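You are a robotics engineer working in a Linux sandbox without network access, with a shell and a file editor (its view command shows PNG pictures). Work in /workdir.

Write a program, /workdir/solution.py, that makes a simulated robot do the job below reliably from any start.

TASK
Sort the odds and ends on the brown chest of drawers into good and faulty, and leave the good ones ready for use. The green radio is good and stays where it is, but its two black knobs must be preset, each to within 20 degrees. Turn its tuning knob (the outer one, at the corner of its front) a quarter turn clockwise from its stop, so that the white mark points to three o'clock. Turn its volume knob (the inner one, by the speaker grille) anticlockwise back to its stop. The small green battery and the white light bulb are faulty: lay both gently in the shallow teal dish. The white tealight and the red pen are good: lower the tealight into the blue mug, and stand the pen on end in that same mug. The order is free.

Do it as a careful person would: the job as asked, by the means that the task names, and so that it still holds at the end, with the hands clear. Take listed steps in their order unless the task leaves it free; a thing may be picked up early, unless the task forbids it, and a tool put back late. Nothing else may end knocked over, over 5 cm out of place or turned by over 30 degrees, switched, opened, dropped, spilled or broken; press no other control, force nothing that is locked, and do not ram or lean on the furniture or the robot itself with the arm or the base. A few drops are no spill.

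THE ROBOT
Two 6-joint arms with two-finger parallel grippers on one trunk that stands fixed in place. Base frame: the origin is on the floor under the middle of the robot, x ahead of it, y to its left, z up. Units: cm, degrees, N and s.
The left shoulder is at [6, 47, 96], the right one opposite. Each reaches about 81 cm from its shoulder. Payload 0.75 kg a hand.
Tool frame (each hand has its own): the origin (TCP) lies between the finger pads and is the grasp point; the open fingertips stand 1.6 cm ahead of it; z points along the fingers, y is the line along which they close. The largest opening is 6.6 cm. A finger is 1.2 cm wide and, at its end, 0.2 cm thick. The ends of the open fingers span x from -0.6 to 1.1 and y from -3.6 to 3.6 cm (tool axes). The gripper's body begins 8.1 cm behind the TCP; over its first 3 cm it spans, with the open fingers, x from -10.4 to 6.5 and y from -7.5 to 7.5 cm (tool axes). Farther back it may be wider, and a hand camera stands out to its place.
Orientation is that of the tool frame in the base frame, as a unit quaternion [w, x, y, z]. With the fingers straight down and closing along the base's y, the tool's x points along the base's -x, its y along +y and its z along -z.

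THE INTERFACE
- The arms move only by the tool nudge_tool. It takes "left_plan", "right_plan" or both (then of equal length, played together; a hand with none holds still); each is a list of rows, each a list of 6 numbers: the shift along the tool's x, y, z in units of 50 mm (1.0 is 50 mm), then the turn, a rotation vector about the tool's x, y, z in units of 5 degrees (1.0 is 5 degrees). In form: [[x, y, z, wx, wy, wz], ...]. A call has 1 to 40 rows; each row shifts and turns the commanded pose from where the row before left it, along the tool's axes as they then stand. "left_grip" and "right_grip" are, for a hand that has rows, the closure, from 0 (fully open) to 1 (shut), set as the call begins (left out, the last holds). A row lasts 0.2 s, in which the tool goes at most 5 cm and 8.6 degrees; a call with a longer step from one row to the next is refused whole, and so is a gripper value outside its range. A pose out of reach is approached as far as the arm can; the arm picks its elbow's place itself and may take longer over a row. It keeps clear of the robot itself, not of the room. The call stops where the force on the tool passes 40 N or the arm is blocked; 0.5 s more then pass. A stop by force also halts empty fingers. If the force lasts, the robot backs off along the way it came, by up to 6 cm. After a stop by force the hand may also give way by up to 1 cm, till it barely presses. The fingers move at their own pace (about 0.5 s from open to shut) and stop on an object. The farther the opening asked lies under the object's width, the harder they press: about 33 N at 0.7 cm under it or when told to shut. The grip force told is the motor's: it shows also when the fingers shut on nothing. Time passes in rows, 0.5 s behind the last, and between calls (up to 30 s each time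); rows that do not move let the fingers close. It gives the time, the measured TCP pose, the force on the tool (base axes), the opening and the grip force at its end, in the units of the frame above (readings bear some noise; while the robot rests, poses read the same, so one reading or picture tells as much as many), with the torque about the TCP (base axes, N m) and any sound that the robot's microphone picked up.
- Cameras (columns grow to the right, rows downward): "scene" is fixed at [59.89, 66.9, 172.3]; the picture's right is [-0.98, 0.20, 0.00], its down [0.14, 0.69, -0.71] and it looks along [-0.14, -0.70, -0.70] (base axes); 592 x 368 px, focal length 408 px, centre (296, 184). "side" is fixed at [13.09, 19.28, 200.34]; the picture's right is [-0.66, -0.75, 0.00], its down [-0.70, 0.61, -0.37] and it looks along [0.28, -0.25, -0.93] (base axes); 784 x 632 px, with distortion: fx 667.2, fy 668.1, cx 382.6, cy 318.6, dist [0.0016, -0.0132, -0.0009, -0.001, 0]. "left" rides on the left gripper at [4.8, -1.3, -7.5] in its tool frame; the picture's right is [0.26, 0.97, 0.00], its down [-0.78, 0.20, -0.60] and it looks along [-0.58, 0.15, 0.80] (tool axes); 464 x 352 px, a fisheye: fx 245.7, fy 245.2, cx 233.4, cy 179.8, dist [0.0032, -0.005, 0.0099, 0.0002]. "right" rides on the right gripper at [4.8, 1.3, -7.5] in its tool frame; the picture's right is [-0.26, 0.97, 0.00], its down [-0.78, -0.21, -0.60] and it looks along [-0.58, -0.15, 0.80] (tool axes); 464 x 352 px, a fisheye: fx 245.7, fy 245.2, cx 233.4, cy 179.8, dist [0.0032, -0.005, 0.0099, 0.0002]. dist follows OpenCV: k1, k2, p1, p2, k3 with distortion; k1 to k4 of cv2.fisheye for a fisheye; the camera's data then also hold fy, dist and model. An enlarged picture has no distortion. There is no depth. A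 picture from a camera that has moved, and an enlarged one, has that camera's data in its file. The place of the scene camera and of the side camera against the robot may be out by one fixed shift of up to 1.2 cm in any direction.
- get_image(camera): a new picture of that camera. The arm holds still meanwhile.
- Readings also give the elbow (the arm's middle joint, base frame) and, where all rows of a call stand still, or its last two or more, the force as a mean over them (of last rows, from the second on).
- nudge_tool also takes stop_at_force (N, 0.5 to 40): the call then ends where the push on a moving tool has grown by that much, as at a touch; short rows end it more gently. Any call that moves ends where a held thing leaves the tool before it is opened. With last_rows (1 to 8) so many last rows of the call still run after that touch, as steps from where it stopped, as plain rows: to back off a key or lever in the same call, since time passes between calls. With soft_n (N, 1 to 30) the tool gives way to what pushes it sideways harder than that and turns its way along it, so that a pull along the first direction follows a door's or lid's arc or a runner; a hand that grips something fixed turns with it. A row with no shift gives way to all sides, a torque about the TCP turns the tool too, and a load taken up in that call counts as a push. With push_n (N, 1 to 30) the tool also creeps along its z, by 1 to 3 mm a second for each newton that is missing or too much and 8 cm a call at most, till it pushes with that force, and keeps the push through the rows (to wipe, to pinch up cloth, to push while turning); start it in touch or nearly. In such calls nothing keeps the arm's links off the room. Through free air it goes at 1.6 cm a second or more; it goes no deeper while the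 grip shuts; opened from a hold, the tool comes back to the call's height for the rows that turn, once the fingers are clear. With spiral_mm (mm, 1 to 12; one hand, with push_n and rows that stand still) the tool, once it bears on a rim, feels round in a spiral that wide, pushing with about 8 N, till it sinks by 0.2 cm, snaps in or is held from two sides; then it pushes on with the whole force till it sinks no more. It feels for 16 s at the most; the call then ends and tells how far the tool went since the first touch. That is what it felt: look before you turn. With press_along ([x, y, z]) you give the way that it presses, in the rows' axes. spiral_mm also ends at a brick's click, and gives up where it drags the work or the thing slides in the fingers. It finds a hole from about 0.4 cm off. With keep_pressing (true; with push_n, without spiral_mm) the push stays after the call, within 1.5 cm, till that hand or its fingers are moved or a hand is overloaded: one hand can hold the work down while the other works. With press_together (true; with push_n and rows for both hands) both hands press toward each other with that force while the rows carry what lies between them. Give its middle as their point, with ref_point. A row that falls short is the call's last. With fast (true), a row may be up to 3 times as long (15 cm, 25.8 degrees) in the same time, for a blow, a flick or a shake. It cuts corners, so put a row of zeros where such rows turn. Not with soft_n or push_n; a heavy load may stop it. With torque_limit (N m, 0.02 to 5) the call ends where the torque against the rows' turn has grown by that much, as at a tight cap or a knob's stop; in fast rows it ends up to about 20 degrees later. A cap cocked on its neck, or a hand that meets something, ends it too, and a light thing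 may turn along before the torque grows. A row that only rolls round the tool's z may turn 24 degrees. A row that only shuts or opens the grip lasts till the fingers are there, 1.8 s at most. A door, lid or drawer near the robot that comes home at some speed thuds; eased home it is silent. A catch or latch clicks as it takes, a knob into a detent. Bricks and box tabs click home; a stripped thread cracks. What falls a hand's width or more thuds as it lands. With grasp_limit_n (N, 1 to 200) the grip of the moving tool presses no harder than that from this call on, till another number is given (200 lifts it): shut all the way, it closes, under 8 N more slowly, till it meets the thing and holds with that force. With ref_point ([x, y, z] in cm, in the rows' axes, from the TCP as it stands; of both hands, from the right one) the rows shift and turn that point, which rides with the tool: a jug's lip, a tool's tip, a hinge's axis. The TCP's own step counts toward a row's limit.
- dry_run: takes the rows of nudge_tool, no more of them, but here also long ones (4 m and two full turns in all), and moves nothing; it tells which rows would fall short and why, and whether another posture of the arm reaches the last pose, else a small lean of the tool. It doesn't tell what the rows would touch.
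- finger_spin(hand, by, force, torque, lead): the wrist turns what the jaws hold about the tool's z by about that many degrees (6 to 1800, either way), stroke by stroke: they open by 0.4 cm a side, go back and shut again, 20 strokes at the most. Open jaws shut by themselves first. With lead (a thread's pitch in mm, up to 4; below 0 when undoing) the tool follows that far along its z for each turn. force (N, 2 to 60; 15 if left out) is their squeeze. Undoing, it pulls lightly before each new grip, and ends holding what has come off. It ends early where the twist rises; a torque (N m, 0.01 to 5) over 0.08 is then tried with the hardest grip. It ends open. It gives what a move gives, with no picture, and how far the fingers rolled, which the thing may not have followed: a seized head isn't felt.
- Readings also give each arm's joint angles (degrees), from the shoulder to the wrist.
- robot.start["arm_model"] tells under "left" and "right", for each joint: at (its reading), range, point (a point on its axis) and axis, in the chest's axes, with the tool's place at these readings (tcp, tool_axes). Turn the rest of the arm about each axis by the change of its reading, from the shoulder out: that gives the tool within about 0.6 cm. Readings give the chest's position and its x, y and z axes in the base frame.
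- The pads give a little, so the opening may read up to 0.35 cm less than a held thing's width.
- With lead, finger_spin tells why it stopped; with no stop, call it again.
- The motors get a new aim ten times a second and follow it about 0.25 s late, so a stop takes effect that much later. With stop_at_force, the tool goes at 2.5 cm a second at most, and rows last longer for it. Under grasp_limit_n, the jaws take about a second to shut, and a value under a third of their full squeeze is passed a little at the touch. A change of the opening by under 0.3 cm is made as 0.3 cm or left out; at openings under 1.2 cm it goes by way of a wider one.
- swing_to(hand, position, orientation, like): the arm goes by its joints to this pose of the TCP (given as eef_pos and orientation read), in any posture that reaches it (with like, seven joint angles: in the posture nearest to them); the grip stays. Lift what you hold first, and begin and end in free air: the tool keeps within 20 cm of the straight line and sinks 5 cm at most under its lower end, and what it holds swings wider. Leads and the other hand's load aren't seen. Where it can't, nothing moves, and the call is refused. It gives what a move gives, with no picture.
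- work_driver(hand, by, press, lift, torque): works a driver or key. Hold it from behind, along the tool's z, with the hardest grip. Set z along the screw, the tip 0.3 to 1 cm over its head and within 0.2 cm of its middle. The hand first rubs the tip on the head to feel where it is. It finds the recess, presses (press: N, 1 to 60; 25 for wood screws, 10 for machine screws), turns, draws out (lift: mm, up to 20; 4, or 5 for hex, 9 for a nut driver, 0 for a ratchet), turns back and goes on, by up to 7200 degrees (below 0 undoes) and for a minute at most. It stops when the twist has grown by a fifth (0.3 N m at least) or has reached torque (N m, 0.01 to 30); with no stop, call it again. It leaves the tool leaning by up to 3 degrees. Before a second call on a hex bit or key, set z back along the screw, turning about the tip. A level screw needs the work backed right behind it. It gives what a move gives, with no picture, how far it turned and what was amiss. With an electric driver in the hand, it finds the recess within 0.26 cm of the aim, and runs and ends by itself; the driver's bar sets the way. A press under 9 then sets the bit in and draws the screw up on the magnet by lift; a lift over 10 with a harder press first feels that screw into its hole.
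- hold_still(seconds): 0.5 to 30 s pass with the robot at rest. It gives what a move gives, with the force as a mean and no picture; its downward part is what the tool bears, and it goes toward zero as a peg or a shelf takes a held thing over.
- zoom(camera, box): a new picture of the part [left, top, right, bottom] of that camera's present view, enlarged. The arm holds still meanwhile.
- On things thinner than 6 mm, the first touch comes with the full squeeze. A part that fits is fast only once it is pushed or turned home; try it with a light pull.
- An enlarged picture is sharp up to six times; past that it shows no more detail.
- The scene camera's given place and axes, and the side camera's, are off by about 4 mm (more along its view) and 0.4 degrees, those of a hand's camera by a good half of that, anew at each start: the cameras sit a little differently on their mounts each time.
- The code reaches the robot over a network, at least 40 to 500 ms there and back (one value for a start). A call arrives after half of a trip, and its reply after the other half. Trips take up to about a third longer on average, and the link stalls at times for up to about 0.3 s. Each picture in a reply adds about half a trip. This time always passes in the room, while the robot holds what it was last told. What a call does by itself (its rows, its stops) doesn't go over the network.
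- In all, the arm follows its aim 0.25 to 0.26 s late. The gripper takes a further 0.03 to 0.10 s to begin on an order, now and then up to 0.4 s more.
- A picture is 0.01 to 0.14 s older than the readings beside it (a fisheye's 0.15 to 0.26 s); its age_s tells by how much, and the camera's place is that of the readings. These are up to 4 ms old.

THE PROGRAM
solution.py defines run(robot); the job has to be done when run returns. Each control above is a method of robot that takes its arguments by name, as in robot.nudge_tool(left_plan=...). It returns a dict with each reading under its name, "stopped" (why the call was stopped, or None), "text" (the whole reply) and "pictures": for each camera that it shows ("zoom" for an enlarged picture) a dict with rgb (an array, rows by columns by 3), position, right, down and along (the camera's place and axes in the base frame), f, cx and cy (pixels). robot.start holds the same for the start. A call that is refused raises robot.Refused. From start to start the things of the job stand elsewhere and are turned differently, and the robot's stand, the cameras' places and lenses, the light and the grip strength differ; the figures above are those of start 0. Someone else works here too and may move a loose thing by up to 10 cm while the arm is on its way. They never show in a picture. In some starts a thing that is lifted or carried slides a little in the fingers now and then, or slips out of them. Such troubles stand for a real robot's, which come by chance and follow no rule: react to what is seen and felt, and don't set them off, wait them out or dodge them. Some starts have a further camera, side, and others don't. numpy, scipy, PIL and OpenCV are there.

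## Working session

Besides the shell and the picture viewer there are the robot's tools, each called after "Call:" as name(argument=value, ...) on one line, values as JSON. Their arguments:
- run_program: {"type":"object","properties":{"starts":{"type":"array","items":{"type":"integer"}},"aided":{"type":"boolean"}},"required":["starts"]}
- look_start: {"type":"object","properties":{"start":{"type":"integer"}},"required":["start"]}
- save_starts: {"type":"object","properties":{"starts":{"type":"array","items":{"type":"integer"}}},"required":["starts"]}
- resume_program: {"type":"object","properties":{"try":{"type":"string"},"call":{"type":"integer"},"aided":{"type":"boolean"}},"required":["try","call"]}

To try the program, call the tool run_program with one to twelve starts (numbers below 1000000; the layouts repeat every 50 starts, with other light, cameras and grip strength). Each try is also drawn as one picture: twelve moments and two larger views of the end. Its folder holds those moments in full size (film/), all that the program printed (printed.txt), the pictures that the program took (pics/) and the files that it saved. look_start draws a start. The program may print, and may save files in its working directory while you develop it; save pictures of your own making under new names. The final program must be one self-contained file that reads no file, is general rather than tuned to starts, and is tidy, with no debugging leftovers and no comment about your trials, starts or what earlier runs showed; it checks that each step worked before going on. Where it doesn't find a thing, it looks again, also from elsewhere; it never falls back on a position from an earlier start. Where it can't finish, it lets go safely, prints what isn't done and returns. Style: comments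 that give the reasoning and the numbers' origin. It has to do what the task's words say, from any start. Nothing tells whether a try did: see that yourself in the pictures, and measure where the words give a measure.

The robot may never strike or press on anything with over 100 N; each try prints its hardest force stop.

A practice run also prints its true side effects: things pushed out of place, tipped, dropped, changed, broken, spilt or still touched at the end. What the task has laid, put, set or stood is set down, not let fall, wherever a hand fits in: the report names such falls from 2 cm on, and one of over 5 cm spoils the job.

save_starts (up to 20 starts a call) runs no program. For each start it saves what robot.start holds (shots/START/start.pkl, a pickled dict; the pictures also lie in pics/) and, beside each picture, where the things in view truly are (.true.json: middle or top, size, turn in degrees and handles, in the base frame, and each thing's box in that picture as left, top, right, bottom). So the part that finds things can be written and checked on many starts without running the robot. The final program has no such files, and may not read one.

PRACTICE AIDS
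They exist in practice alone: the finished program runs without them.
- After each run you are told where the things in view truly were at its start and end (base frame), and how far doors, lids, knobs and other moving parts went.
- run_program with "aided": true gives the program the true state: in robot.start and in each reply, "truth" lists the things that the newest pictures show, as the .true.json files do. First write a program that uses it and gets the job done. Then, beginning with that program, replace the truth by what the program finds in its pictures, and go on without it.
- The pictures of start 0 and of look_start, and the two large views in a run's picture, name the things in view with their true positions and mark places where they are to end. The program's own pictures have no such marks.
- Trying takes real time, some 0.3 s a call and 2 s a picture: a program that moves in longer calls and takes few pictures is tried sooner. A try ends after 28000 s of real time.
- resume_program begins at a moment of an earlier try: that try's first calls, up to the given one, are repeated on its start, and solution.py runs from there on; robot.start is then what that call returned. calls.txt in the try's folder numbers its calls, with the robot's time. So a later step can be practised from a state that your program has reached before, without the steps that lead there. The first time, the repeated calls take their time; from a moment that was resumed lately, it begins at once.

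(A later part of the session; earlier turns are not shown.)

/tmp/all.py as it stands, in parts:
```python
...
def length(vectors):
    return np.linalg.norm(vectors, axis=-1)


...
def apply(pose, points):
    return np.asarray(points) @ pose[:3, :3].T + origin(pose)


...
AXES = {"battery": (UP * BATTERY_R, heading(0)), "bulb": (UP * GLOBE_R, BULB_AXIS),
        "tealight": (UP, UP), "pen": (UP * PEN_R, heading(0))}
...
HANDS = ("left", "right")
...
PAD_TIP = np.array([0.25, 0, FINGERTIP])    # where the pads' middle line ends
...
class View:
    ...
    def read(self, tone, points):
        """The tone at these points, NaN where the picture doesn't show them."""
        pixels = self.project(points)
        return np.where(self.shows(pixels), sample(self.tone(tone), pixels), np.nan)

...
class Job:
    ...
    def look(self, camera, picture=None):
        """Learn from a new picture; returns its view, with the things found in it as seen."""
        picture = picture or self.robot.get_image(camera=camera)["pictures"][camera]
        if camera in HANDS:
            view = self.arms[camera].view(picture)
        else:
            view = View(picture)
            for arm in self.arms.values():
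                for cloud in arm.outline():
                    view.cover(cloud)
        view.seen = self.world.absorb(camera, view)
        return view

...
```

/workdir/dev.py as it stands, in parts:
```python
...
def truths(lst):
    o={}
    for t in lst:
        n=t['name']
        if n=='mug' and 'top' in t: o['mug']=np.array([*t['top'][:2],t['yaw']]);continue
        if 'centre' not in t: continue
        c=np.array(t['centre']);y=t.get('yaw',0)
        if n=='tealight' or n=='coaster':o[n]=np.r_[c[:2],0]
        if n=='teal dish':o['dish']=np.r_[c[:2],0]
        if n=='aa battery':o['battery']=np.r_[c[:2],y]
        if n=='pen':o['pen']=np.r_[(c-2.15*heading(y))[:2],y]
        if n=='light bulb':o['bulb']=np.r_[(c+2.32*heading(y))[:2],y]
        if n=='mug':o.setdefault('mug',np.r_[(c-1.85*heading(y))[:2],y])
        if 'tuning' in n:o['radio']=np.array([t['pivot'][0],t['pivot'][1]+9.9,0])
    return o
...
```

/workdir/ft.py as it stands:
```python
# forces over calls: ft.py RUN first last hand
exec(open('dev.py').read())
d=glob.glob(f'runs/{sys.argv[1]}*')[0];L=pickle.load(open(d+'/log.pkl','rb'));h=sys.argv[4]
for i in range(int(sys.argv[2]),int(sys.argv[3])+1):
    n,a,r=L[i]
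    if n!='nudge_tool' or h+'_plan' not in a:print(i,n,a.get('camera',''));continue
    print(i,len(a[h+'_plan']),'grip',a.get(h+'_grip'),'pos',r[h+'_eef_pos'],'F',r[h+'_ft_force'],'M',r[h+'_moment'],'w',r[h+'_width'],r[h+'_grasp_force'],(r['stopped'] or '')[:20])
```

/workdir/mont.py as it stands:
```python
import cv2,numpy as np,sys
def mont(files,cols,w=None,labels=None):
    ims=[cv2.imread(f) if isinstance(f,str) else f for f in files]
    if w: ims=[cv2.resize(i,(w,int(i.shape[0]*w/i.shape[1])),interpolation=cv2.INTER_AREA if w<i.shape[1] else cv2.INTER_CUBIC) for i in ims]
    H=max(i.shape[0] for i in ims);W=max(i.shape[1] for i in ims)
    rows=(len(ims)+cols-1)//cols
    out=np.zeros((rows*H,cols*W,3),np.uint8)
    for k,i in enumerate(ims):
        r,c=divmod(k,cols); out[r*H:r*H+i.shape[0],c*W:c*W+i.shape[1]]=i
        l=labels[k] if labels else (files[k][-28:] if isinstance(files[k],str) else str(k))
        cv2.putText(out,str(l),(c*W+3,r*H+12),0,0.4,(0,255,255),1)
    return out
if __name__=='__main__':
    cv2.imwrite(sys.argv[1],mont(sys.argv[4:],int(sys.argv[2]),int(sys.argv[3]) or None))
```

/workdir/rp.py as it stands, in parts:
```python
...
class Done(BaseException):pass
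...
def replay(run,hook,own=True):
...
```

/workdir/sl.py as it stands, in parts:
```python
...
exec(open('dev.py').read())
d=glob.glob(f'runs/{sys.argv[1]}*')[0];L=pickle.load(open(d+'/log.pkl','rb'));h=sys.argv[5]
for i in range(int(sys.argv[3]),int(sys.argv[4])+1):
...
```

View /workdir/v/a.png

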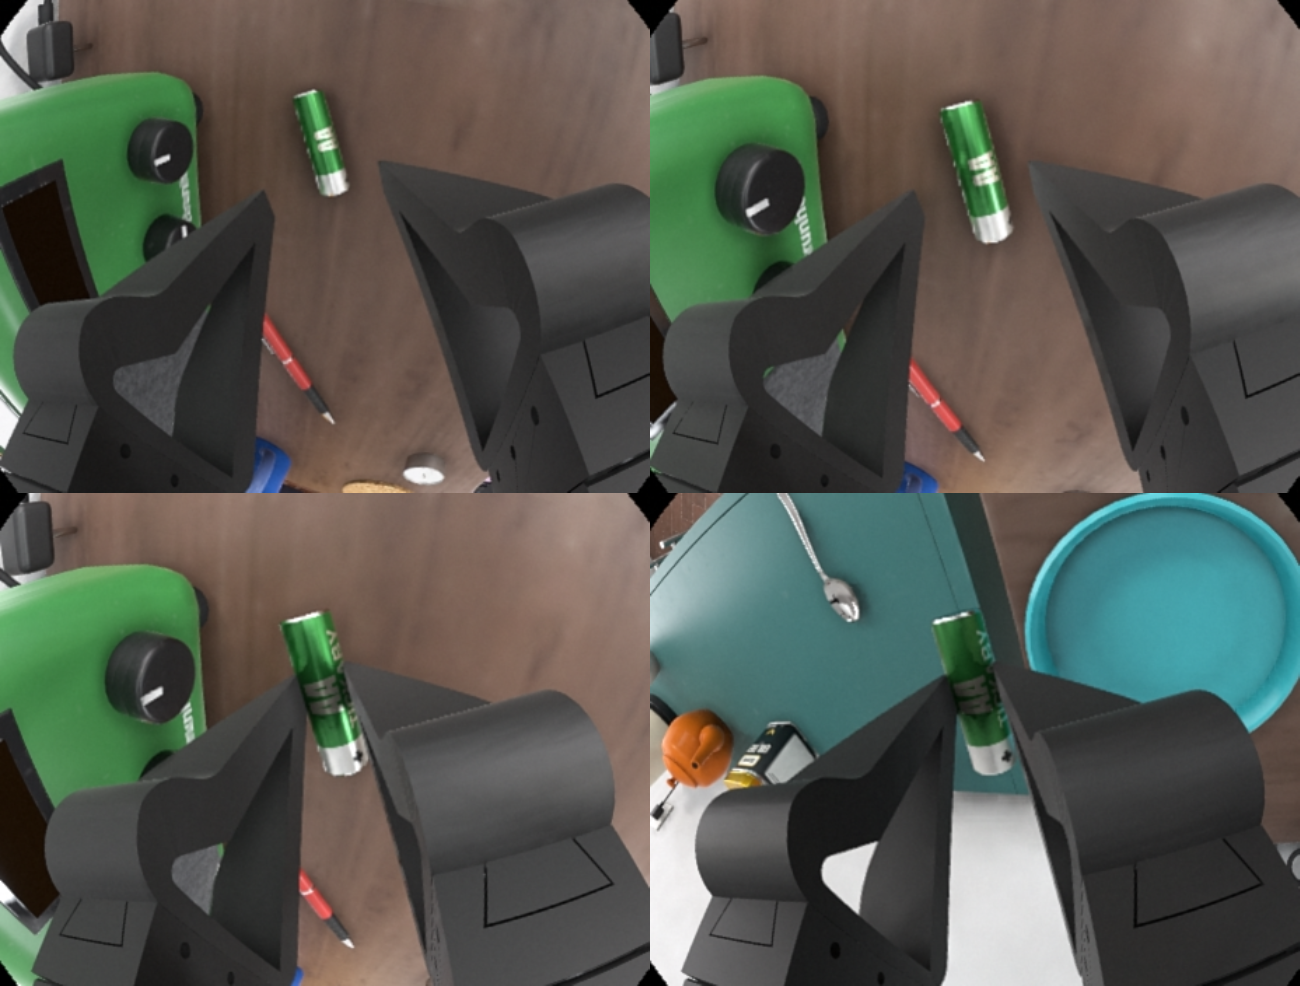

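```bash
cd /workdir; grep -n -B3 -A4 Trouble runs/013_start214/debug.txt; cat > van.py <<'E'
# carried things: highest point, and farthest excursions (truth)
exec(open('dev.py').read())
for d in sorted(glob.glob(f'runs/{sys.argv[1]}*')):
    L=pickle.load(open(d+'/log.pkl','rb'));T={}
    for i,(n,a,r) in enumerate(L):
        if isinstance(r,str) or n!='get_image':continue
        for t in r.get('truth',[]):
            if 'centre' in t and t['name'] in('aa battery','light bulb','tealight','pen'):
                c=tuple(t['centre']);l=T.setdefault(t['name'],[])
                if not l or length(np.subtract(l[-1],c))>1.5:l.append(c)
    print(d[5:])
    for k,l in T.items():print('  ',k[-7:],*[tuple(int(round(x)) for x in (c[0],c[1]))+(round(c[2]-86,1),) for c in l])
E
python3 van.py 013
```

```text
10-#64 pick ['tealight']
11-#78 set_down ['left', 'mug']
12-#89 release ['left', 'mug']
13:Trouble: the fingers didn't open.
14-#91 recover []
15-#94 transfer ['tealight']
16-#94 seen_in_mug ['tealight']
17-#96 preset_knobs []
013_start17
   battery (31, -12, 0.7) (30, -12, 3.1) (51, -48, 8.7) (51, -40, 1.3)
   ht bulb (33, -32, 2.9) (33, -32, 5.3) (42, -26, 7.1) (51, -36, 3.5)
   ealight (42, -2, 0.8) (42, -2, 3.4) (53, 20, 11.8) (53, 21, 10.1) (54, 21, 1.5)
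   pen (33, 16, 0.5) (34, 16, 3.3) (46, 19, 18.2) (52, 23, 18.1) (52, 23, 10.1) (52, 23, 7.7)
013_start19
   battery (31, -9, 0.7) (31, -9, 3.1) (56, -29, 5.6) (56, -30, 1.3)
   ht bulb (39, -38, 2.9) (39, -38, 5.6) (49, -42, 7.2) (59, -32, 3.5)
   ealight (34, 3, 0.8) (34, 3, 3.4) (50, 25, 11.9) (49, 25, 10.2) (49, 25, 1.5)
   pen (34, 14, 0.5) (34, 14, 2.6) (50, 18, 17.7) (51, 27, 18.3) (51, 27, 10.0) (51, 27, 7.7)
013_start202
   battery (38, 0, 0.7) (38, 0, 3.1) (54, -35, 5.0) (60, -29, 1.3)
   ht bulb (38, -20, 2.9) (38, -20, 5.5) (53, -15, 7.1) (62, -25, 3.5)
   ealight (40, 15, 0.8) (40, 15, 3.4) (64, 31, 11.7) (64, 31, 1.5)
   pen (44, 24, 0.5) (44, 24, 2.8) (54, 39, 17.9) (61, 32, 18.2) (61, 31, 10.2) (61, 31, 7.7)
013_start205
   battery (45, -11, 0.7) (45, -11, 3.2) (55, -27, 9.3) (55, -28, 1.3)
   ht bulb (36, -35, 2.9) (36, -35, 5.2) (48, -20, 8.1) (58, -30, 3.6)
   ealight (41, 7, 0.8) (41, 7, 3.4) (50, 23, 11.8) (48, 23, 1.5)
   pen (39, 15, 0.5) (39, 15, 3.1) (50, 32, 18.0) (52, 25, 18.4) (52, 25, 10.2) (52, 25, 7.7)
013_start209
   battery (36, -14, 0.7) (37, -14, 3.4) (63, -30, 6.1) (66, -33, 1.3)
   ht bulb (52, -25, 2.9) (52, -25, 5.2) (55, -20, 11.0) (64, -30, 3.5)
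   ealight (35, -1, 0.8) (35, -1, 3.4) (57, 26, 12.2) (57, 27, 11.8) (58, 28, 10.1) (57, 27, 1.5)
   pen (38, 21, 0.5) (38, 21, 2.9) (46, 18, 18.5) (57, 30, 18.3) (57, 30, 10.3) (57, 30, 7.7)
013_start210
   battery (30, -13, 0.7) (30, -13, 3.2) (47, -22, 5.3) (54, -29, 1.3)
   ht bulb (39, -37, 2.9) (39, -38, 5.1) (57, -45, 6.9) (57, -31, 3.5)
   ealight (37, -4, 0.8) (37, -4, 3.5) (53, 27, 12.0) (53, 28, 10.3) (53, 28, 1.5)
   pen (34, 13, 0.5) (34, 13, 2.9) (47, 39, 17.3) (53, 31, 18.3) (53, 31, 9.9) (53, 31, 7.7)
013_start211
   battery (47, -16, 0.7) (47, -16, 3.5) (51, -45, 4.6) (55, -42, 1.3)
   ht bulb (36, -19, 2.9) (36, -19, 5.4) (46, -28, 7.2) (56, -38, 3.5)
   ealight (41, -8, 0.8) (41, -8, 2.9) (55, 18, 12.1) (56, 19, 10.9) (56, 19, 1.5)
   pen (43, 4, 0.5) (43, 4, 3.1) (47, 15, 18.3) (54, 22, 18.0) (54, 21, 10.2) (54, 22, 7.6)
013_start212
   battery (37, -21, 0.7) (37, -21, 3.4) (58, -30, 5.1) (59, -30, 1.3)
   ht bulb (36, -36, 2.9) (36, -36, 5.3) (49, -30, 7.4) (63, -30, 3.5)
   ealight (46, -4, 0.8) (46, -4, 3.1) (55, 23, 11.9) (60, 25, 11.6) (60, 25, 1.5)
   pen (33, 14, 0.5) (42, 14, 0.5) (42, 14, 2.9) (53, 22, 18.4) (58, 27, 18.5) (58, 27, 10.3) (59, 27, 7.7)
013_start214
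   battery (47, -10, 0.7) (46, -10, 3.3) (63, -40, 4.9) (67, -38, 1.3)
   ht bulb (48, -31, 2.9) (48, -31, 5.6) (67, -34, 7.2) (67, -34, 3.5)
   ealight (35, 1, 0.8) (35, 1, 3.7) (55, 25, 12.0) (56, 25, 10.3) (55, 26, 1.5)
   pen (40, 12, 0.5) (40, 12, 2.9) (47, 27, 17.9) (58, 28, 18.4) (58, 28, 10.6) (57, 28, 7.7)
013_start215
   battery (48, -8, 0.7) (48, -8, 3.6) (45, -41, 9.7) (37, -55, -5.3)
   ht bulb (33, -36, 2.9) (33, -36, 5.7) (38, -23, 7.5) (48, -34, 3.5)
   ealight (35, 18, 0.8) (35, 18, 3.5) (52, 29, 11.4) (52, 29, 1.5)
   pen (48, 9, 0.5) (48, 10, 2.8) (37, 26, 17.9) (52, 27, 18.5) (52, 27, 10.0) (52, 26, 7.7)
013_start216
   battery (46, -10, 0.7) (46, -10, 3.3) (64, -27, 5.7) (67, -30, 1.3)
   ht bulb (50, -36, 2.9) (50, -36, 5.3) (67, -41, 7.0) (67, -27, 3.5)
   ealight (40, 6, 0.8) (40, 6, 3.5) (57, 20, 11.5) (62, 21, 11.9) (62, 20, 1.5)
   pen (51, 7, 0.5) (51, 7, 3.2) (50, 22, 18.6) (60, 23, 18.6) (60, 23, 10.7) (60, 23, 7.7)
013_start218
   battery (39, -13, 0.7) (39, -13, 3.4) (59, -35, 5.2) (59, -36, 1.3)
   ht bulb (36, -27, 2.9) (36, -27, 5.3) (53, -47, 6.5) (63, -37, 3.5)
   ealight (44, 11, 0.8) (44, 11, 3.1) (62, 16, 11.7) (66, 20, 11.9) (66, 20, 1.5)
   pen (45, -4, 0.5) (44, -5, 2.8) (56, 29, 17.2) (63, 22, 17.7) (63, 22, 9.7) (63, 22, 7.7)
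```

```bash
cd /workdir; python3 ft.py 013_start214 84 94 left; python3 - <<'E'
import pickle
L=pickle.load(open('/workdir/runs/013_start214/log.pkl','rb'))
for i in (89,90,91):print(L[i][1].keys(),L[i][1].get('grasp_limit_n'),L[i][2]['text'][:900],'\n---')
E
```

```text
84 4 grip None pos [55.72, 25.19, 97.71] F [29.4, -11.0, 3.8] M [0.16, 0.33, -0.03] w 3.67 15.3 
85 get_image left
86 6 grip None pos [55.62, 25.37, 96.07] F [28.5, -10.8, 3.1] M [0.2, 0.26, -0.06] w 3.67 15.5 
87 4 grip None pos [55.6, 25.42, 95.3] F [4.3, -2.7, 6.4] M [0.26, 0.25, -0.04] w 3.67 14.9 
88 2 grip None pos [55.57, 25.37, 94.85] F [5.9, -1.2, 5.8] M [-0.01, 0.33, -0.12] w 3.67 15.8 
89 3 grip 0.353030303030303 pos [55.58, 25.4, 94.83] F [-6.6, 4.0, 4.1] M [-0.08, 0.12, -0.05] w 3.93 0.0 
90 3 grip 0.353030303030303 pos [55.59, 25.4, 94.83] F [-6.2, 2.7, 3.4] M [-0.03, 0.14, -0.05] w 3.93 0.0 
91 3 grip 1.0 pos [55.55, 25.34, 94.66] F [-4.4, 1.9, 2.3] M [-0.18, -0.22, 0.02] w 0.0 25.4 
92 3 grip 0.8181818181818181 pos [55.53, 25.33, 94.62] F [3.1, -1.7, 4.8] M [0.22, 0.23, -0.08] w 1.2 0.0 
93 6 grip None pos [55.52, 25.83, 97.68] F [-1.3, 0.0, -9.0] M [-0.18, -0.29, 0.06] w 1.2 0.0 
94 29 grip 0.0 pos [52.83, 28.75, 103.22] F [18.9, -5.1, 1.7] M [0.09, -0.11, 0.01] w 6.6 0.1 
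dict_keys(['grasp_limit_n', 'left_plan', 'left_grip']) 200 time_s: 191.1
left_eef_pos: [55.58, 25.4, 94.83]
left_orientation: [0.07, 0.606, 0.789, -0.073]
left_ft_force: [-6.6, 4.0, 4.1]
left_mean force: [-3.67, 2.72, 4.18]
left_moment: [-0.08, 0.12, -0.05]
left_width: 3.93
left_grasp_force: 0.0
left_joint angles: [19.7, 35.6, 0.0, 59.3, 10.6, 80.1, -56.7]
left_elbow: [27.0, 39.5, 116.91]
right_eef_pos: [27.79, -47.09, 113.97]
right_orientation: [-0.009, 0.044, 0.999, 0.029]
right_ft_force: [2.4, 0.1, 0.3]
right_mean force: [2.79, -0.09, 0.4]
right_moment: [-0.01, -0.03, 0.0]
right_width: 6.5
right_grasp_force: 0.0
right_joint angles: [-3.3, -24.0, 0.0, 98.4, 3.5, 106.7, 2.7]
right_elbow: [-0.7, -46.59, 125.79]
left joints allow a turn about the tool's z of: [110.0, -230.0]
chest position: [0.0, 0.02, 95.99]
chest axes: [[1.0, 0.0, 0.0001], [0.0, 1.0, 0.0], [-0.0001, 0.0, 1.0]] 
---
dict_keys(['grasp_limit_n', 'left_plan', 'left_grip']) 200 time_s: 192.3
left_eef_pos: [55.59, 25.4, 94.83]
left_orientation: [0.07, 0.606, 0.789, -0.073]
left_ft_force: [-6.2, 2.7, 3.4]
left_mean force: [-5.51, 3.22, 3.35]
left_moment: [-0.03, 0.14, -0.05]
left_width: 3.93
left_grasp_force: 0.0
left_joint angles: [19.7, 35.6, 0.0, 59.3, 10.5, 80.1, -56.6]
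left_elbow: [27.0, 39.5, 116.91]
right_eef_pos: [27.78, -47.08, 113.97]
right_orientation: [-0.009, 0.045, 0.999, 0.029]
right_ft_force: [2.3, -0.1, 0.9]
right_mean force: [2.6, -0.14, 0.3]
right_moment: [-0.07, -0.02, 0.01]
right_width: 6.5
right_grasp_force: 0.0
right_joint angles: [-3.3, -24.0, 0.0, 98.4, 3.5, 106.7, 2.7]
right_elbow: [-0.8, -46.59, 125.79]
left joints allow a turn about the tool's z of: [110.0, -230.0]
chest position: [0.0, 0.02, 95.99]
chest axes: [[1.0, 0.0, 0.0001], [0.0, 1.0, 0.0], [-0.0001, 0.0, 1.0]] 
---
dict_keys(['grasp_limit_n', 'left_plan', 'left_grip']) 18 time_s: 194.7
left_eef_pos: [55.55, 25.34, 94.66]
left_orientation: [0.069, 0.607, 0.789, -0.072]
left_ft_force: [-4.4, 1.9, 2.3]
left_mean force: [0.54, 0.39, 3.79]
left_moment: [-0.18, -0.22, 0.02]
left_width: 0.0
left_grasp_force: 25.4
left_joint angles: [19.9, 35.6, 0.0, 59.5, 10.3, 80.0, -56.7]
left_elbow: [27.0, 39.4, 116.91]
right_eef_pos: [27.78, -47.08, 113.98]
right_orientation: [-0.009, 0.045, 0.999, 0.029]
right_ft_force: [2.1, -1.0, 0.3]
right_mean force: [2.51, -0.22, 0.5]
right_moment: [-0.01, -0.05, 0.0]
right_width: 6.5
right_grasp_force: 0.0
right_joint angles: [-3.3, -24.0, 0.0, 98.4, 3.5, 106.7, 2.8]
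right_elbow: [-0.8, -46.59, 125.79]
left joints allow a turn about the tool's z of: [110.0, -230.0]
chest position: [0.0, 0.02, 95.99]
chest axes: [[1.0, 0.0, 0.0], [0.0, 1.0, 0.0], [0.0, 0.0, 1.0]] 
---
```

```bash
cd /workdir; cat src/d_view.py; cat tp1.py
```

```text
# -------------------------------------------------------------------- pictures

# Each tone is high on its thing and low on what lies round it. The factors
# make a typical edge a step of 30 to 80.
TONES = {
    "white": lambda r, g, b: 0.5 * np.minimum(np.minimum(r, g), b),
    "green": lambda r, g, b: np.maximum(g - np.maximum(r, b), -6),    # brown and teal alike
    "black": lambda r, g, b: np.maximum(r, b) - g,      # against the radio's green
    "teal": lambda r, g, b: 0.5 * ((g + b) / 2 - r),
    "blue": lambda r, g, b: 0.6 * (b - (r + g) / 2),
    "red": lambda r, g, b: 0.7 * (r - g),
    "cork": lambda r, g, b: 0.4 * (r + g) - 0.3 * b,
    "dark": lambda r, g, b: -45 * np.log(r + 8),
    "redness": lambda r, g, b: (r + 8) / (np.maximum(g, b) + 8),
}

# Points of an outline (base frame), their pixels and outward normals there.
Rim = namedtuple("Rim", "points pixels normals tone")


def sample(image, pixels, border=cv2.BORDER_REPLICATE):
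    grid = np.float32(np.clip(np.atleast_2d(pixels), -9, 9999))
    grid = grid.reshape(-1, grid.shape[-2], 2)
    values = cv2.remap(image, grid[..., 0], grid[..., 1], cv2.INTER_LINEAR, borderMode=border)
    return values.reshape(np.shape(pixels)[:-1])


class View:
    """A picture, with pose as the best guess of where its camera truly stood."""

    def __init__(self, picture):
        self.channels = cv2.split(cv2.GaussianBlur(np.float32(picture["rgb"]), (0, 0), 0.6))
        self.given = self.pose = camera_pose(picture)
        self.focal = np.array([picture["f"], picture.get("fy", picture["f"])])
        self.centre = np.array([picture["cx"], picture["cy"]])
        self.fisheye = picture.get("model") == "fisheye"
        self.distortion = picture.get("dist")
        self.tones = {}
        self.free = np.ones(self.channels[0].shape, np.float32)
        if self.fisheye:    # the corners lie outside the lens's circle
            rows, columns = np.indices(self.free.shape)
            radius = np.hypot(columns - self.centre[0], rows - self.centre[1])
            self.free[radius > 1.06 * self.focal[0]] = 0

    def tone(self, name):
        if name not in self.tones:
            self.tones[name] = TONES[name](*self.channels)
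        return self.tones[name]

    def project(self, points):
        local = (points - origin(self.pose)) @ self.pose[:3, :3]
        across, depth = local[..., :2], local[..., 2:]
        if self.fisheye:
            angle = np.arctan2(length(across)[..., None], depth)
            flat = unit(across) * angle * np.polyval([*self.distortion[::-1], 1], angle ** 2)
        else:
            flat = across / np.maximum(depth, 1e-3)
            if self.distortion is not None:
                k1, k2, p1, p2, k3 = self.distortion
                square = np.minimum(length(flat)[..., None] ** 2, 1)
                skew = 2 * (np.clip(flat, -1, 1) @ [p2, p1])[..., None]
                flat = flat * (np.polyval([k3, k2, k1, 1], square) + skew) + square * [p2, p1]
        return flat * self.focal + self.centre

    def gradient(self, points):
        """Pixels moved per cm that the points move: shape (..., 2, 3)."""
        pixels = self.project(points)
        return np.stack([self.project(points + 0.01 * axis) - pixels for axis in np.eye(3)], -1) / 0.01

    def scale(self, point):
        """Pixels per cm at that point."""
        return self.focal[0] / length(point - origin(self.pose))

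    def shows(self, pixels):
        return sample(self.free, pixels, cv2.BORDER_CONSTANT) > 0.99

    def read(self, tone, points):
        """The tone at these points, NaN where the picture doesn't show them."""
        pixels = self.project(points)
        return np.where(self.shows(pixels), sample(self.tone(tone), pixels), np.nan)

    def rim(self, points, tone, count):
        """Evenly spaced samples of the outline of a convex cloud of points."""
        rays = points - origin(self.pose)
        ahead = unit(unit(rays).mean(0))
        across = unit(np.cross(ahead, [0.3, 0.5, 0.1]))
        flat = rays @ np.array([across, np.cross(ahead, across)]).T
        flat /= np.maximum(rays @ ahead, 0.1)[:, None]
        hull = cv2.convexHull(np.float32(flat * 1000), returnPoints=False)[:, 0]
        hull = np.append(hull, hull[0])
        run = np.append(0, np.cumsum(length(np.diff(flat[hull], axis=0))))
        marks = (np.arange(count) + 0.5) / count * run[-1]
        edge = np.stack([np.interp(marks, run, points[hull, k]) for k in range(3)], 1)
        pixels = self.project(edge)
        normals = unit(np.roll(pixels, -1, 0) - np.roll(pixels, 1, 0))[:, ::-1] * [1, -1]
        if np.sum((pixels - pixels.mean(0)) * normals) < 0:
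            normals = -normals
        return Rim(edge, pixels, normals, tone)

    def rims(self, parts, pose):
        return [self.rim(apply(pose, points), *rest) for points, *rest in parts]

    def brown_share(self, rim):
        """How much of what lies just outside an outline has the chest's colour."""
        pixels = rim.pixels + rim.normals * (1.5 + 0.8 * self.scale(rim.points[0]))
        r, g, b = (sample(channel, pixels) for channel in self.channels)
        brown, shown = (r > 1.05 * g) & (r > 1.02 * b) & (r < 1.8 * g), self.shows(pixels)
        return (brown & shown).sum() / max(shown.sum(), 1)

    def cover(self, points):
        """Ignore the part of the picture behind these points, and 5 pixels more."""
        polygon = [np.int32(np.clip(self.rim(points, None, 120).pixels, -3000, 3000))]
        cv2.fillPoly(self.free, polygon, 0)
        cv2.polylines(self.free, polygon, True, 0, 10)


def camera_pose(picture):
    return frame(picture["position"], np.array([picture[k] for k in ("right", "down", "along")]).T)


def find_patches(view, name):
    """Places (x, y, heading) of patches with about the thing's colour and area.

    The picture is laid out flat at the thing's height over all that the arms
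    can reach. Several thresholds are tried, as the light differs.
    """
    look, cell = LOOKS[name], 0.25
    xs, ys = np.arange(18, 84, cell), np.arange(-62, 60, cell)
    grid = np.stack(np.broadcast_arrays(xs[:, None], ys, TABLE + look.level), -1)
    plan = view.read(look.parts[0][1], grid)
    if np.isnan(plan).all():
        return []
    plan = np.nan_to_num(plan - np.nanpercentile(plan, 35))
    found = []
    for threshold in (14, 22, 33, 48, 66):
        mask = cv2.morphologyEx(np.uint8(plan > threshold), cv2.MORPH_CLOSE, np.ones((3, 3)))
        count, labels, stats, _ = cv2.connectedComponentsWithStats(mask)
        misfit = np.abs(np.log(stats[:, cv2.CC_STAT_AREA] * cell ** 2 / look.area))
        for label in np.flatnonzero(misfit[1:] < (2.2 if name == "mug" else 1.3)) + 1:
            points = grid[labels == label][:, :2]
            long_axis = np.linalg.eigh(np.cov(points.T))[1][:, 1]
            rank = misfit[label] - plan[labels == label].mean() / 40
            found.append((rank, *points.mean(0), bearing(long_axis)))
    places = []
    for _, *place in sorted(found):
        if all(length(np.subtract(place, other)[:2]) > 1.5 for other in places):
            places.append(place)
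    return places[:6]


def snap(view, parts, pose, spread, radius):
    """Slide the thing's outline up to radius cm onto the strongest steps in tone.

    Returns their strength and the pose changed in the way most likely under
    the covariance spread.
    """
    reach = radius * view.scale(origin(pose))
    step = max(1.0, reach / 12)
    ticks = np.arange(-int(reach / step), int(reach / step) + 1) * step
    shifts = np.stack(np.meshgrid(ticks, ticks), -1).reshape(-1, 1, 2)
    scores, rims = 0, view.rims(parts, pose)
    for rim in rims:
        pixels, gap = rim.pixels[::2] + shifts, rim.normals[::2] * (step + 0.7)
        fall = sample(view.tone(rim.tone), pixels - gap) - sample(view.tone(rim.tone), pixels + gap)
        scores = scores + (np.clip(fall, -10, 40) * view.shows(pixels)).mean(1)
    middle = rims[0].points.mean(0)
    moves = pixel_jacobian(view.gradient(middle), middle - origin(pose))
    gain = spread @ moves.T @ np.linalg.inv(moves @ spread @ moves.T + 0.1 * np.eye(2))
    return scores.max(), nudged(pose, gain @ shifts[scores.argmax(), 0])


def pixel_jacobian(gradient, levers):
    """Extend pixels per cm of shift by pixels per degree of turn."""
    return np.concatenate([gradient, np.radians(np.cross(levers, gradient))], -1)


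def find_edges(view, rim, reach):
    """Offset (pixels) and height of the best fall in tone along each normal."""
    half = int(2 * reach) + 6
    offsets = np.arange(-half, half + 1) / 2
    lines = rim.pixels[:, None] + offsets[:, None] * rim.normals[:, None]
    slope = np.arange(1, 6) * np.exp(-np.arange(1, 6) ** 2 / 12)
    kernel = np.float32([np.r_[slope[::-1], 0, -slope] / slope.sum()])
    fall = cv2.filter2D(sample(view.tone(rim.tone), lines), -1, kernel)
    shown = cv2.erode(np.uint8(view.shows(lines)), np.ones((1, 9))) > 0
    peaks = fall * shown * (fall >= cv2.dilate(fall, np.ones((1, 3))))
    best = (peaks * np.exp(-0.5 * (offsets / reach) ** 2))[:, 6:-6].argmax(1) + 6
    rows = np.arange(len(best))
    before, peak, after = (fall[rows, best + k] for k in (-1, 0, 1))
    between = (before - after) / np.minimum(2 * (before - 2 * peak + after), -1e-6)
    return offsets[best] + np.clip(between, -0.5, 0.5) / 2, peaks[rows, best], shown[:, half]


# shown: share of the outline in view; match: share of that which lies on an
# edge; contrast: median step there; surprise: squared Mahalanobis distance.
Fit = namedtuple("Fit", "pose covariance shown match contrast surprise")


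def fit_outline(view, parts, expected, spread, start, hidden):
    """Most likely pose of a thing, given its edges and the pose that was expected."""
    scale = min(view.scale(origin(start)), 18)
    tolerance = 0.9 + 0.06 * scale      # a pixel of blur, and the shapes are good to 0.6 mm
    pose, prior, unhidden = start, np.linalg.inv(spread), None
    for reach in 1.5 + scale * np.array([0.7, 0.45, 0.25, 0.15, 0.1]):
        rims = view.rims(parts, pose)
        points, pixels, normals = (np.concatenate(column) for column in list(zip(*rims))[:3])
        offsets, falls, shown = map(np.concatenate, zip(*[find_edges(view, r, reach) for r in rims]))
        if unhidden is None:
            unhidden = ~hidden(points)
        shown &= unhidden
        trust = np.clip((falls - 4) / 10, 0, 1) * shown
        gradient = np.einsum("nij,ni->nj", view.gradient(points), normals)
        jacobian = pixel_jacobian(gradient, points - origin(pose))
        change, errors = np.zeros(6), offsets
        for width in (reach, reach / 2, reach / 3):
            # Robust weights; 2 tolerances per sample, as neighbours err alike.
            weights = trust / (1 + (errors / max(width, tolerance)) ** 2) ** 2 / (2 * tolerance) ** 2
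            information = prior + jacobian.T @ (jacobian * weights[:, None])
            change = np.linalg.solve(information, jacobian.T @ (weights * offsets)
                                     - prior @ difference(pose, expected))
            errors = offsets - jacobian @ change
        pose = nudged(pose, change)
    good = (trust > 0.3) & (np.abs(errors) < tolerance)
    moved = difference(pose, expected)
    return Fit(pose, np.linalg.inv(information), shown.mean(), good.sum() / max(shown.sum(), 1),
               np.median(falls[good]) if good.any() else 0.0, moved @ prior @ moved)


exec(open('dev.py').read())
def world_of(s):
    T=shot_truth(s);w=World()
    for n,t in T.items():
        w.mean[w.slots[n]]=t;w.known.add(n)
        if n=='mug':w.handle_votes[int(round(t[2]/10))%36]=1
    return w
def desc(w,n,p):
    if not p:return n+' NONE'
    t=w.pose(n)@p.grasp;q=w.joints(p.hand,t);z=t[:3,2]
    return '%s %s %.1f lean %.0f roll %.0f q%s'%(n[:4],p.hand[0],p.cost,np.degrees(np.arccos(-z[2])),np.degrees(np.arcsin(t[2,1])),q[2:].round().astype(int))
if __name__=='__main__':
  for s in map(int,sys.argv[1:]):
    w=world_of(s);o=[];t0=time.time()
    if len(w.known)<7:print(s,w.known);continue
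    for n in('battery','bulb','tealight','k','pen'):
        if n=='k':
            for k,a in(('tuning',45),('volume',-45)):
                st=plan_stroke(w,k,a,None);o.append('%s %s'%(k[:3],st.cost<99 and (round(float(st.cost),1),st.hand[0],st.pitch,int(st.first),int(st.last))))
            continue
        p=plan_transfer(w,n,GOALS[n]);o.append(desc(w,n,p))
        if n=='battery' and p:
            pl=best_placing(Room(w,[n]),p.hand,n,invert(p.grasp),'dish');w.put(n,pl.rest@invert(p.grasp))
        else:w.known.discard(n)
    print(s,'%.0fs'%(time.time()-t0),' | '.join(o),flush=True)
```

```bash
cd /workdir; cat rp.py; cat rc.py; cat dbg3.py; python3 - <<'E'
import pickle,glob
for d in sorted(glob.glob('/workdir/runs/0*/log.pkl')):
    L=pickle.load(open(d,'rb'))
    for i,(n,a,r) in enumerate(L):
        if isinstance(r,str) or n!='nudge_tool':continue
        for h in('left','right'):
            if h+'_plan' in a and r[h+'_width']<0.3:print(d[14:-8],i,a.get(h+'_grip'),a.get('grasp_limit_n'),r[h+'_width'],r[h+'_grasp_force'])
E
```

```text
# offline replay: python3 rp.py RUN [first last]  -> overlays v/o_*.png, errors per look
exec(open('dev.py').read())
class Done(BaseException):pass
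class Fake:
    class Refused(Exception):pass
    def __init__(s,run):
        s.dir=glob.glob(f'/workdir/runs/{run}*')[0];s.L=pickle.load(open(s.dir+'/log.pkl','rb'));s.i=0
        s.files=[f for f in sorted(glob.glob(s.dir+'/pics/*.png')) if '/000_' not in f]
        s.start=s.L[0][2];k=0
        for c,p in s.start['pictures'].items():p['file']=f'{s.dir}/pics/000_{c}.png';p['rgb']=cv2.imread(p['file'])[...,::-1].copy()
        for n,a,r in s.L[1:]:
            if isinstance(r,dict):
                for c,p in r['pictures'].items():
                    if k<len(s.files): p['file']=s.files[k];assert c in p['file'],(c,p['file'])
                    k+=1
    def __getattr__(s,name):
        def call(**k):
            # tolerate extra or missing moves: pictures keep the two in step
            j=s.i+1
            if name=='get_image':
                while j<len(s.L) and s.L[j][0]!='get_image':j+=1
                if j>=len(s.L) or s.L[j][1]!=k:raise Done(f'diverged at {j}')
            elif j>=len(s.L):raise Done('end')
            elif s.L[j][0]!=name:
                return next(r for n,a,r in s.L[s.i::-1] if n in(name,'start'))
            s.i=j;r=s.L[j][2]
            if isinstance(r,str):raise s.Refused(r)
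            r=dict(r,pictures={c:dict(p,rgb=cv2.imread(p['file'])[...,::-1].copy()) for c,p in r['pictures'].items()})
            return r
        return call
    def truth(s):return s.L[s.i][2].get('truth',[])
def replay(run,hook,own=True):
    R=Fake(run);G={}
    src=open(R.dir+'/solution.py').read().split('# ======== development')[0] if own else SRC
    exec(compile(src,R.dir+'/solution.py' if own else '/tmp/all.py','exec'),G)
    look=G['Job'].look
    def l(job,cam,pic=None):
        v=look(job,cam,pic);hook(R,G,job,cam,v);return v
    G['Job'].look=l
    try:G['run'](R)
    except Done as e:print(e)
def tile(R,job,cam,v):
    im=overlay(v,job.world,v.seen,1)
    if cam in HANDS and job.arms[cam].held:
        a=job.arms[cam]
        for r in v.rims(LOOKS[a.held].parts,a.pose@a.grip):
            for u in r.pixels:
                if abs(u).max()<5000:cv2.circle(im,tuple(np.int32(u+.5)),1,(0,255,0),-1)
    im=cv2.resize(im,(464,352));cv2.putText(im,'#%d'%R.i,(30,345),0,.6,(0,255,255),2);return im
if __name__=='__main__':
    a=[x for x in sys.argv[1:] if x!='new'];lo,hi=(int(a[1]),int(a[2])) if len(a)>2 else(0,9999);ims=[]
    def hook(R,G,job,cam,v):
        if R.i>hi:raise Done('')
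        if R.i<lo:return
        T=truths(R.truth());w=job.world;o=[]
        for n in sorted(v.seen):
            if n in T:o.append('%s %.1f %.1f'%(n[:4],*(w.place(n)[:2]-T[n][:2])))
            else:o.append(n[:4]+'?')
        print(R.i,cam[:2],' | '.join(o),'MISS' if w.missing else '',*w.missing);ims.append(tile(R,job,cam,v))
    replay(a[0],hook,'new' not in sys.argv)
    for k in range(0,len(ims),16):cv2.imwrite('v/o%d.png'%(k//16),mont(ims[k:k+16],4,464))
# controller trace: python3 rc.py RUN first last
exec(open('rp.py').read().split("if __name__")[0])
lo,hi=int(sys.argv[2]),int(sys.argv[3]);done=[]
def hook(R,G,job,cam,v):
    if R.i>hi:raise Done('')
    if done:return
    done.append(1);f=G['Arm'].follow
    def follow(a,path,free=True,**k):
        q0=a.joints.copy()
        try:f(a,path,free,**k)
        finally:
            if lo<=R.i<=hi:
                e=apply(forward(a.hand,a.joints),PAD_TIP)-apply(forward(a.hand,path[-1]),PAD_TIP)
                print(R.i,'F' if free else 'c','want',(path[-1]-q0).round(1),'qerr',(a.joints-path[-1]).round(1),'tip',e.round(2),'lag',(a.joints-inverse(a.hand,a.command)).round(1),a.joints[2:].round() if len(path)>5 else '')
    G['Arm'].follow=follow
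replay(sys.argv[1],hook)
exec(open('rp.py').read().split("if __name__")[0])
def hook(R,G,job,cam,v):
    if 'x' in G:return
    G['x']=1;f=G['Arm'].set_opening;J=G['Job'];pk=J.pick;cur=[None]
    def pick(s,n):cur[0]=n;return pk(s,n)
    J.pick=pick
    def so(a,w,force=200):
        if w==0 and cur[0] in('pen','battery') and not a.held and force>15:
            r=R.L[R.i][2];r0=R.L[R.i-1][2];h=a.hand
            tips=apply(a.pose,fingers(a.width,[0]));z=tips[:,2]-TABLE
            f(a,w,force);r2=R.L[R.i][2]
            t=[t for t in R.L[R.i+2][2].get('truth',[]) if t['name'] in('pen','aa battery')]
            print(R.dir[14:],cur[0],'tipz %.2f %.2f'%(z[:6].min(),z[6:].min()),'Fz %.0f'%r[h+'_ft_force'][2],'gf',r[h+'_grasp_force'],'w %.2f'%a.width,'after %.2f'%(apply(a.pose,fingers(a.width,[0]))[:,2].min()-TABLE),a.joints[2:].round())
        else:f(a,w,force)
    G['Arm'].set_opening=so
for r in sys.argv[1:]:replay(r,hook)Traceback (most recent call last):
  File "<stdin>", line 4, in <module>
ValueError: too many values to unpack (expected 3)
```

```bash
cd /workdir; cat > gr.py <<'E'
# measured grips per look
exec(open('rp.py').read().split("if __name__")[0])
def hook(R,G,job,cam,v):
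    if R.i>int(os.environ.get('HI',999)):raise Done('')
    if cam in HANDS and job.arms[cam].held:
        a=job.arms[cam];p=apply(a.grip,AXES[a.held][0]);ax=a.grip[:3,:3]@AXES[a.held][1]
        if a.held in('pen','battery'):p=p+ax*((PAD_TIP-p)@ax)
        print(R.dir[18:],R.i,a.held,p.round(2),ax.round(2),a.width,flush=True)
replay(sys.argv[1],hook)
E
nproc; for r in 013_start215 013_start205 013_start211 013_start214 013_start216 013_start17; do HI=34 python3 gr.py $r > /tmp/gr_$r.txt & done; wait; cat /tmp/gr_013*.txt | grep .
```

```text
2
start17 28 battery [ 0.25 -0.    1.13] [-1. -0. -0.] 1.32
start17 31 battery [ 0.25 -0.    1.13] [-1. -0. -0.] 1.32
start205 29 battery [0.14 0.   1.  ] [ 0.98  0.   -0.17] 1.32
start205 31 battery [0.14 0.   1.  ] [ 0.98  0.   -0.17] 1.32
start211 28 battery [ 0.2  -0.    1.48] [-0.94 -0.    0.35] 1.32
start211 30 battery [ 0.2  -0.    1.48] [-0.94 -0.    0.35] 1.32
start214 29 battery [0.18 0.   1.4 ] [-0.94  0.    0.35] 1.31
start214 31 battery [0.18 0.   1.4 ] [-0.94  0.    0.35] 1.31
start215 28 battery [ 0.22 -0.03  1.8 ] [-0.99  0.   -0.17] 1.31
start215 30 battery [ 0.18 -0.04  1.96] [-0.98  0.   -0.18] 1.31
Trouble: the battery slipped out of the hand.
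start216 28 battery [0.29 0.   1.67] [ 0.87  0.   -0.5 ] 1.29
start216 30 battery [0.29 0.   1.67] [ 0.87  0.   -0.5 ] 1.29
```

```bash
cd /workdir; ls shots | tr '\n' ' '; (python3 tp1.py 0 1 2 3 4 5 6 7 8 9 > /tmp/a.txt & python3 tp1.py 10 11 12 13 14 15 16 17 18 19 > /tmp/b.txt; wait); cat /tmp/a.txt /tmp/b.txt | awk -F'|' '{print $1, "|", $6}'; python3 -c "
import json,glob
for t in json.load(open(glob.glob('shots/15/pics/*scene*.true.json')[0]))['things']:print(t)" | cut -c1-260
```

```text
0 1 10 11 12 13 14 15 16 17 18 19 2 3 4 5 6 7 8 9 0 6s batt r 1.1 lean 10 roll 0 q[63  0 66 -1]  |  pen l 3.3 lean 27 roll 0 q[112 -19  29  34]
1 5s batt r 1.4 lean 10 roll 0 q[ 49   2  72 -10]  |  pen l 4.1 lean 20 roll 0 q[117   5  33 -11]
2 7s batt r 1.2 lean 10 roll 0 q[55 -8 73 48]  |  pen l 3.4 lean 27 roll 0 q[123  25  27 -44]
3 9s batt r 1.1 lean 0 roll 0 q[75  0 71 90]  |  pen l 4.8 lean 21 roll 5 q[64 18 85 45]
4 7s batt r 2.3 lean 31 roll -6 q[ 82 -11  36   8]  |  pen l 2.1 lean 34 roll 0 q[82 36 72 69]
5 9s batt r 1.1 lean 0 roll 0 q[ 62   0  77 -98]  |  pen l 2.2 lean 34 roll 0 q[116  47  42 -95]
6 16s batt r 1.8 lean 6 roll -6 q[ 64   0  70 -90]  |  pen l 2.2 lean 34 roll 0 q[ 96  41  52 -92]
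7 9s batt r 1.0 lean 0 roll 0 q[112   0  56  23]  |  pen l 2.1 lean 34 roll 0 q[107  44  42 -87]
8 8s batt r 1.5 lean 21 roll -6 q[77 -4 48 -6]  |  pen l 3.0 lean 34 roll 0 q[104  43  44 -88]
9 6s batt r 1.6 lean 21 roll -6 q[110  16  38 -58]  |  pen l 3.4 lean 20 roll 0 q[ 68  -3  92 -10]
10 6s batt r 1.0 lean 0 roll 0 q[101   0  60 -73]  |  pen l 3.1 lean 20 roll 0 q[122   1  32  -1]
11 6s batt r 1.5 lean 21 roll -6 q[ 94   4  41 -27]  |  pen l 2.4 lean 27 roll 0 q[ 95 -11  34  22]
12 8s batt r 1.0 lean 0 roll 0 q[102   0  60  28]  |  pen l 2.1 lean 34 roll 0 q[120 -47  46 -76]
13 4s batt r 1.0 lean 0 roll 0 q[105   0  59 -32]  |  pen r 3.5 lean 27 roll 0 q[74 -3 42  5]
14 10s batt r 1.5 lean 21 roll -6 q[ 82  11  48 -48]  |  pen l 3.3 lean 27 roll 5 q[62 25 86 52]
15 2s batt r 3.1 lean 16 roll -12 q[ 57 -15  73 -60]  |  pen l 4.8 lean 21 roll 5 q[88 -2 43 18]
16 6s batt r 2.3 lean 31 roll -6 q[ 63 -32  76  87]  |  pen l 4.8 lean 27 roll 5 q[ 72 -26  55  74]
17 8s batt r 1.0 lean 0 roll 0 q[ 96   0  62 -31]  |  pen l 2.2 lean 34 roll 0 q[130  52  36  84]
18 8s batt r 1.0 lean 0 roll 0 q[ 83   0  67 -16]  |  pen l 2.3 lean 34 roll 0 q[ 68 -32  50  63]
19 9s batt r 1.0 lean 0 roll 0 q[ 90   0  64 -38]  |  pen l 2.2 lean 34 roll 0 q[120  48  43 -98]
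{'name': 'radio tuning knob', 'centre': [53.1, -7.9, 91.6], 'handles': [[52.9, -7.9, 91.6]], 'moves': 'turns', 'axis': [1.0, 0.0, 0.0], 'pivot': [53.9, -7.9, 91.6], 'now': 0.0, 'shut_open': [0.0, 270.0], 'box': [242, 187, 247, 195]}
{'name': 'radio volume knob', 'centre': [53.1, -3.2, 91.6], 'handles': [[52.9, -3.2, 91.6]], 'moves': 'turns', 'axis': [1.0, 0.0, 0.0], 'pivot': [53.9, -3.2, 91.6], 'now': 90.0, 'shut_open': [0.0, 270.0], 'box': [242, 196, 247, 205]}
{'name': 'aa battery', 'centre': [47.7, -7.8, 86.7], 'size': [5.0, 1.4, 1.5], 'yaw': -67.0, 'tilt': 0, 'foot_top_z': [86.0, 87.4], 'box': [256, 194, 265, 206]}
{'name': 'teal dish', 'centre': [47.8, -33.6, 87.6], 'size': [14.4, 14.0, 3.1], 'yaw': 86.0, 'tilt': 0, 'foot_top_z': [86.0, 89.1], 'box': [237, 139, 275, 165]}
{'name': 'light bulb', 'centre': [32.6, -36.1, 88.9], 'size': [10.5, 5.8, 5.8], 'yaw': -76.0, 'tilt': 0, 'foot_top_z': [86.0, 91.8], 'box': [285, 133, 302, 156]}
{'name': 'tealight', 'centre': [34.7, 18.3, 86.8], 'size': [3.8, 3.8, 1.7], 'yaw': -153.0, 'tilt': 0, 'foot_top_z': [86.0, 87.7], 'box': [300, 247, 312, 259]}
{'name': 'mug', 'centre': [51.1, 27.6, 90.7], 'size': [11.6, 7.8, 9.5], 'yaw': -111.0, 'tilt': 0, 'foot_top_z': [86.0, 95.5], 'handles': [[49.1, 22.6, 91.5]], 'box': [239, 254, 267, 298]}
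{'name': 'pen', 'centre': [48.3, 9.4, 86.5], 'size': [14.2, 1.2, 1.0], 'yaw': 123.0, 'tilt': 0, 'foot_top_z': [86.0, 87.0], 'box': [249, 224, 275, 249]}
{'name': 'mug', 'top': [51.7, 29.3, 86.7], 'size': [5.1, 5.1], 'yaw': -111.0}
{'name': 'coaster', 'centre': [36.0, 31.0, 86.3], 'size': [10.0, 10.0, 0.6], 'yaw': 0.0, 'tilt': 0, 'foot_top_z': [86.0, 86.6], 'box': [291, 273, 324, 302]}
{'name': 'radio', 'centre': [58.2, 2.0, 95.6], 'size': [26.0, 8.6, 19.2], 'yaw': -90.0, 'tilt': 0, 'foot_top_z': [86.0, 105.2], 'handles': [[58.2, 2.0, 104.4]], 'box': [214, 166, 245, 251]}
{'name': 'radio cord', 'centre': [66.9, -13.0, 90.1], 'corners': [[63.8, -6.2, 88.1], [62.7, -6.0, 88.9], [67.6, -19.0, 89.6], [68.9, -18.4, 91.0]], 'top_z': 92.4, 'box': [197, 175, 214, 205]}
{'name': 'radio plug', 'centre': [67.0, -13.0, 88.1], 'size': [3.6, 4.0, 4.3], 'yaw': 0.0, 'tilt': 0, 'foot_top_z': [86.0, 90.3], 'box': [200, 182, 210, 196]}
```

```bash
cd /workdir; (python3 dbg3.py 013_start215 013_start216 013_start214 013_start211 013_start17 > /tmp/a.txt & python3 dbg3.py 013_start202 013_start205 013_start209 013_start210 013_start218 > /tmp/b.txt; wait); grep tipz /tmp/a.txt /tmp/b.txt | cut -d: -f2
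```

```text
013_start215 battery tipz 0.12 1.26 Fz -4 gf 0.1 w 1.31 after 0.50 [ 64. -18.  66. -59.]
013_start215 pen tipz 0.27 0.01 Fz -3 gf 0.1 w 0.82 after 0.11 [88. -4. 44. 18.]
013_start216 battery tipz 0.22 0.60 Fz -3 gf 0.1 w 1.29 after 0.43 [ 62. -27.  78.  87.]
013_start216 pen tipz 0.34 0.08 Fz -4 gf 0.0 w 0.84 after 0.20 [ 72. -28.  54.  74.]
013_start214 battery tipz 0.01 0.40 Fz -3 gf 0.0 w 1.31 after 0.22 [ 83.  16.  49. -45.]
013_start214 pen tipz -0.11 -0.13 Fz -1 gf 0.1 w 1.08 after -0.11 [61. 19. 88. 56.]
013_start211 battery tipz 0.14 0.52 Fz -1 gf 0.1 w 1.32 after 0.29 [ 90.  -1.  44. -27.]
013_start211 pen tipz 0.12 0.13 Fz -2 gf 0.0 w 1.11 after 0.13 [101. -27.  26.  35.]
013_start17 battery tipz 0.18 0.18 Fz -2 gf 0.0 w 1.32 after 0.23 [ 96.  -4.  64. -35.]
013_start17 pen tipz -0.00 0.01 Fz 0 gf 1.1 w 1.10 after 0.04 [130.  51.  34. -94.]
013_start202 battery tipz 0.14 0.17 Fz -4 gf 0.1 w 1.33 after 0.20 [57. -8. 72. 44.]
013_start202 pen tipz 0.01 0.02 Fz -2 gf 0.2 w 0.81 after 0.08 [122.  26.  28. -44.]
013_start205 battery tipz -0.18 -0.19 Fz 0 gf 0.0 w 1.32 after -0.19 [ 64. -10.  74.  89.]
013_start205 pen tipz -0.03 -0.04 Fz -3 gf 0.0 w 1.10 after -0.01 [116.  45.  43.  85.]
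013_start209 battery tipz -0.05 0.37 Fz -1 gf 1.8 w 1.32 after 0.12 [111.  20.  39. -58.]
013_start209 pen tipz -0.07 -0.07 Fz 1 gf 0.1 w 1.06 after -0.07 [69. -5. 91. -6.]
013_start210 battery tipz -0.13 -0.14 Fz -4 gf 0.0 w 1.32 after -0.11 [100.   0.  63. -74.]
013_start210 pen tipz 0.02 0.02 Fz 0 gf 0.0 w 1.10 after 0.05 [127.   3.  23.  -1.]
013_start218 battery tipz -0.06 -0.06 Fz -4 gf 0.1 w 1.32 after -0.02 [ 80.  -2.  67. -16.]
013_start218 pen tipz 0.15 0.14 Fz 1 gf 0.4 w 1.08 after 0.12 [ 67. -31.  51.  64.]
```

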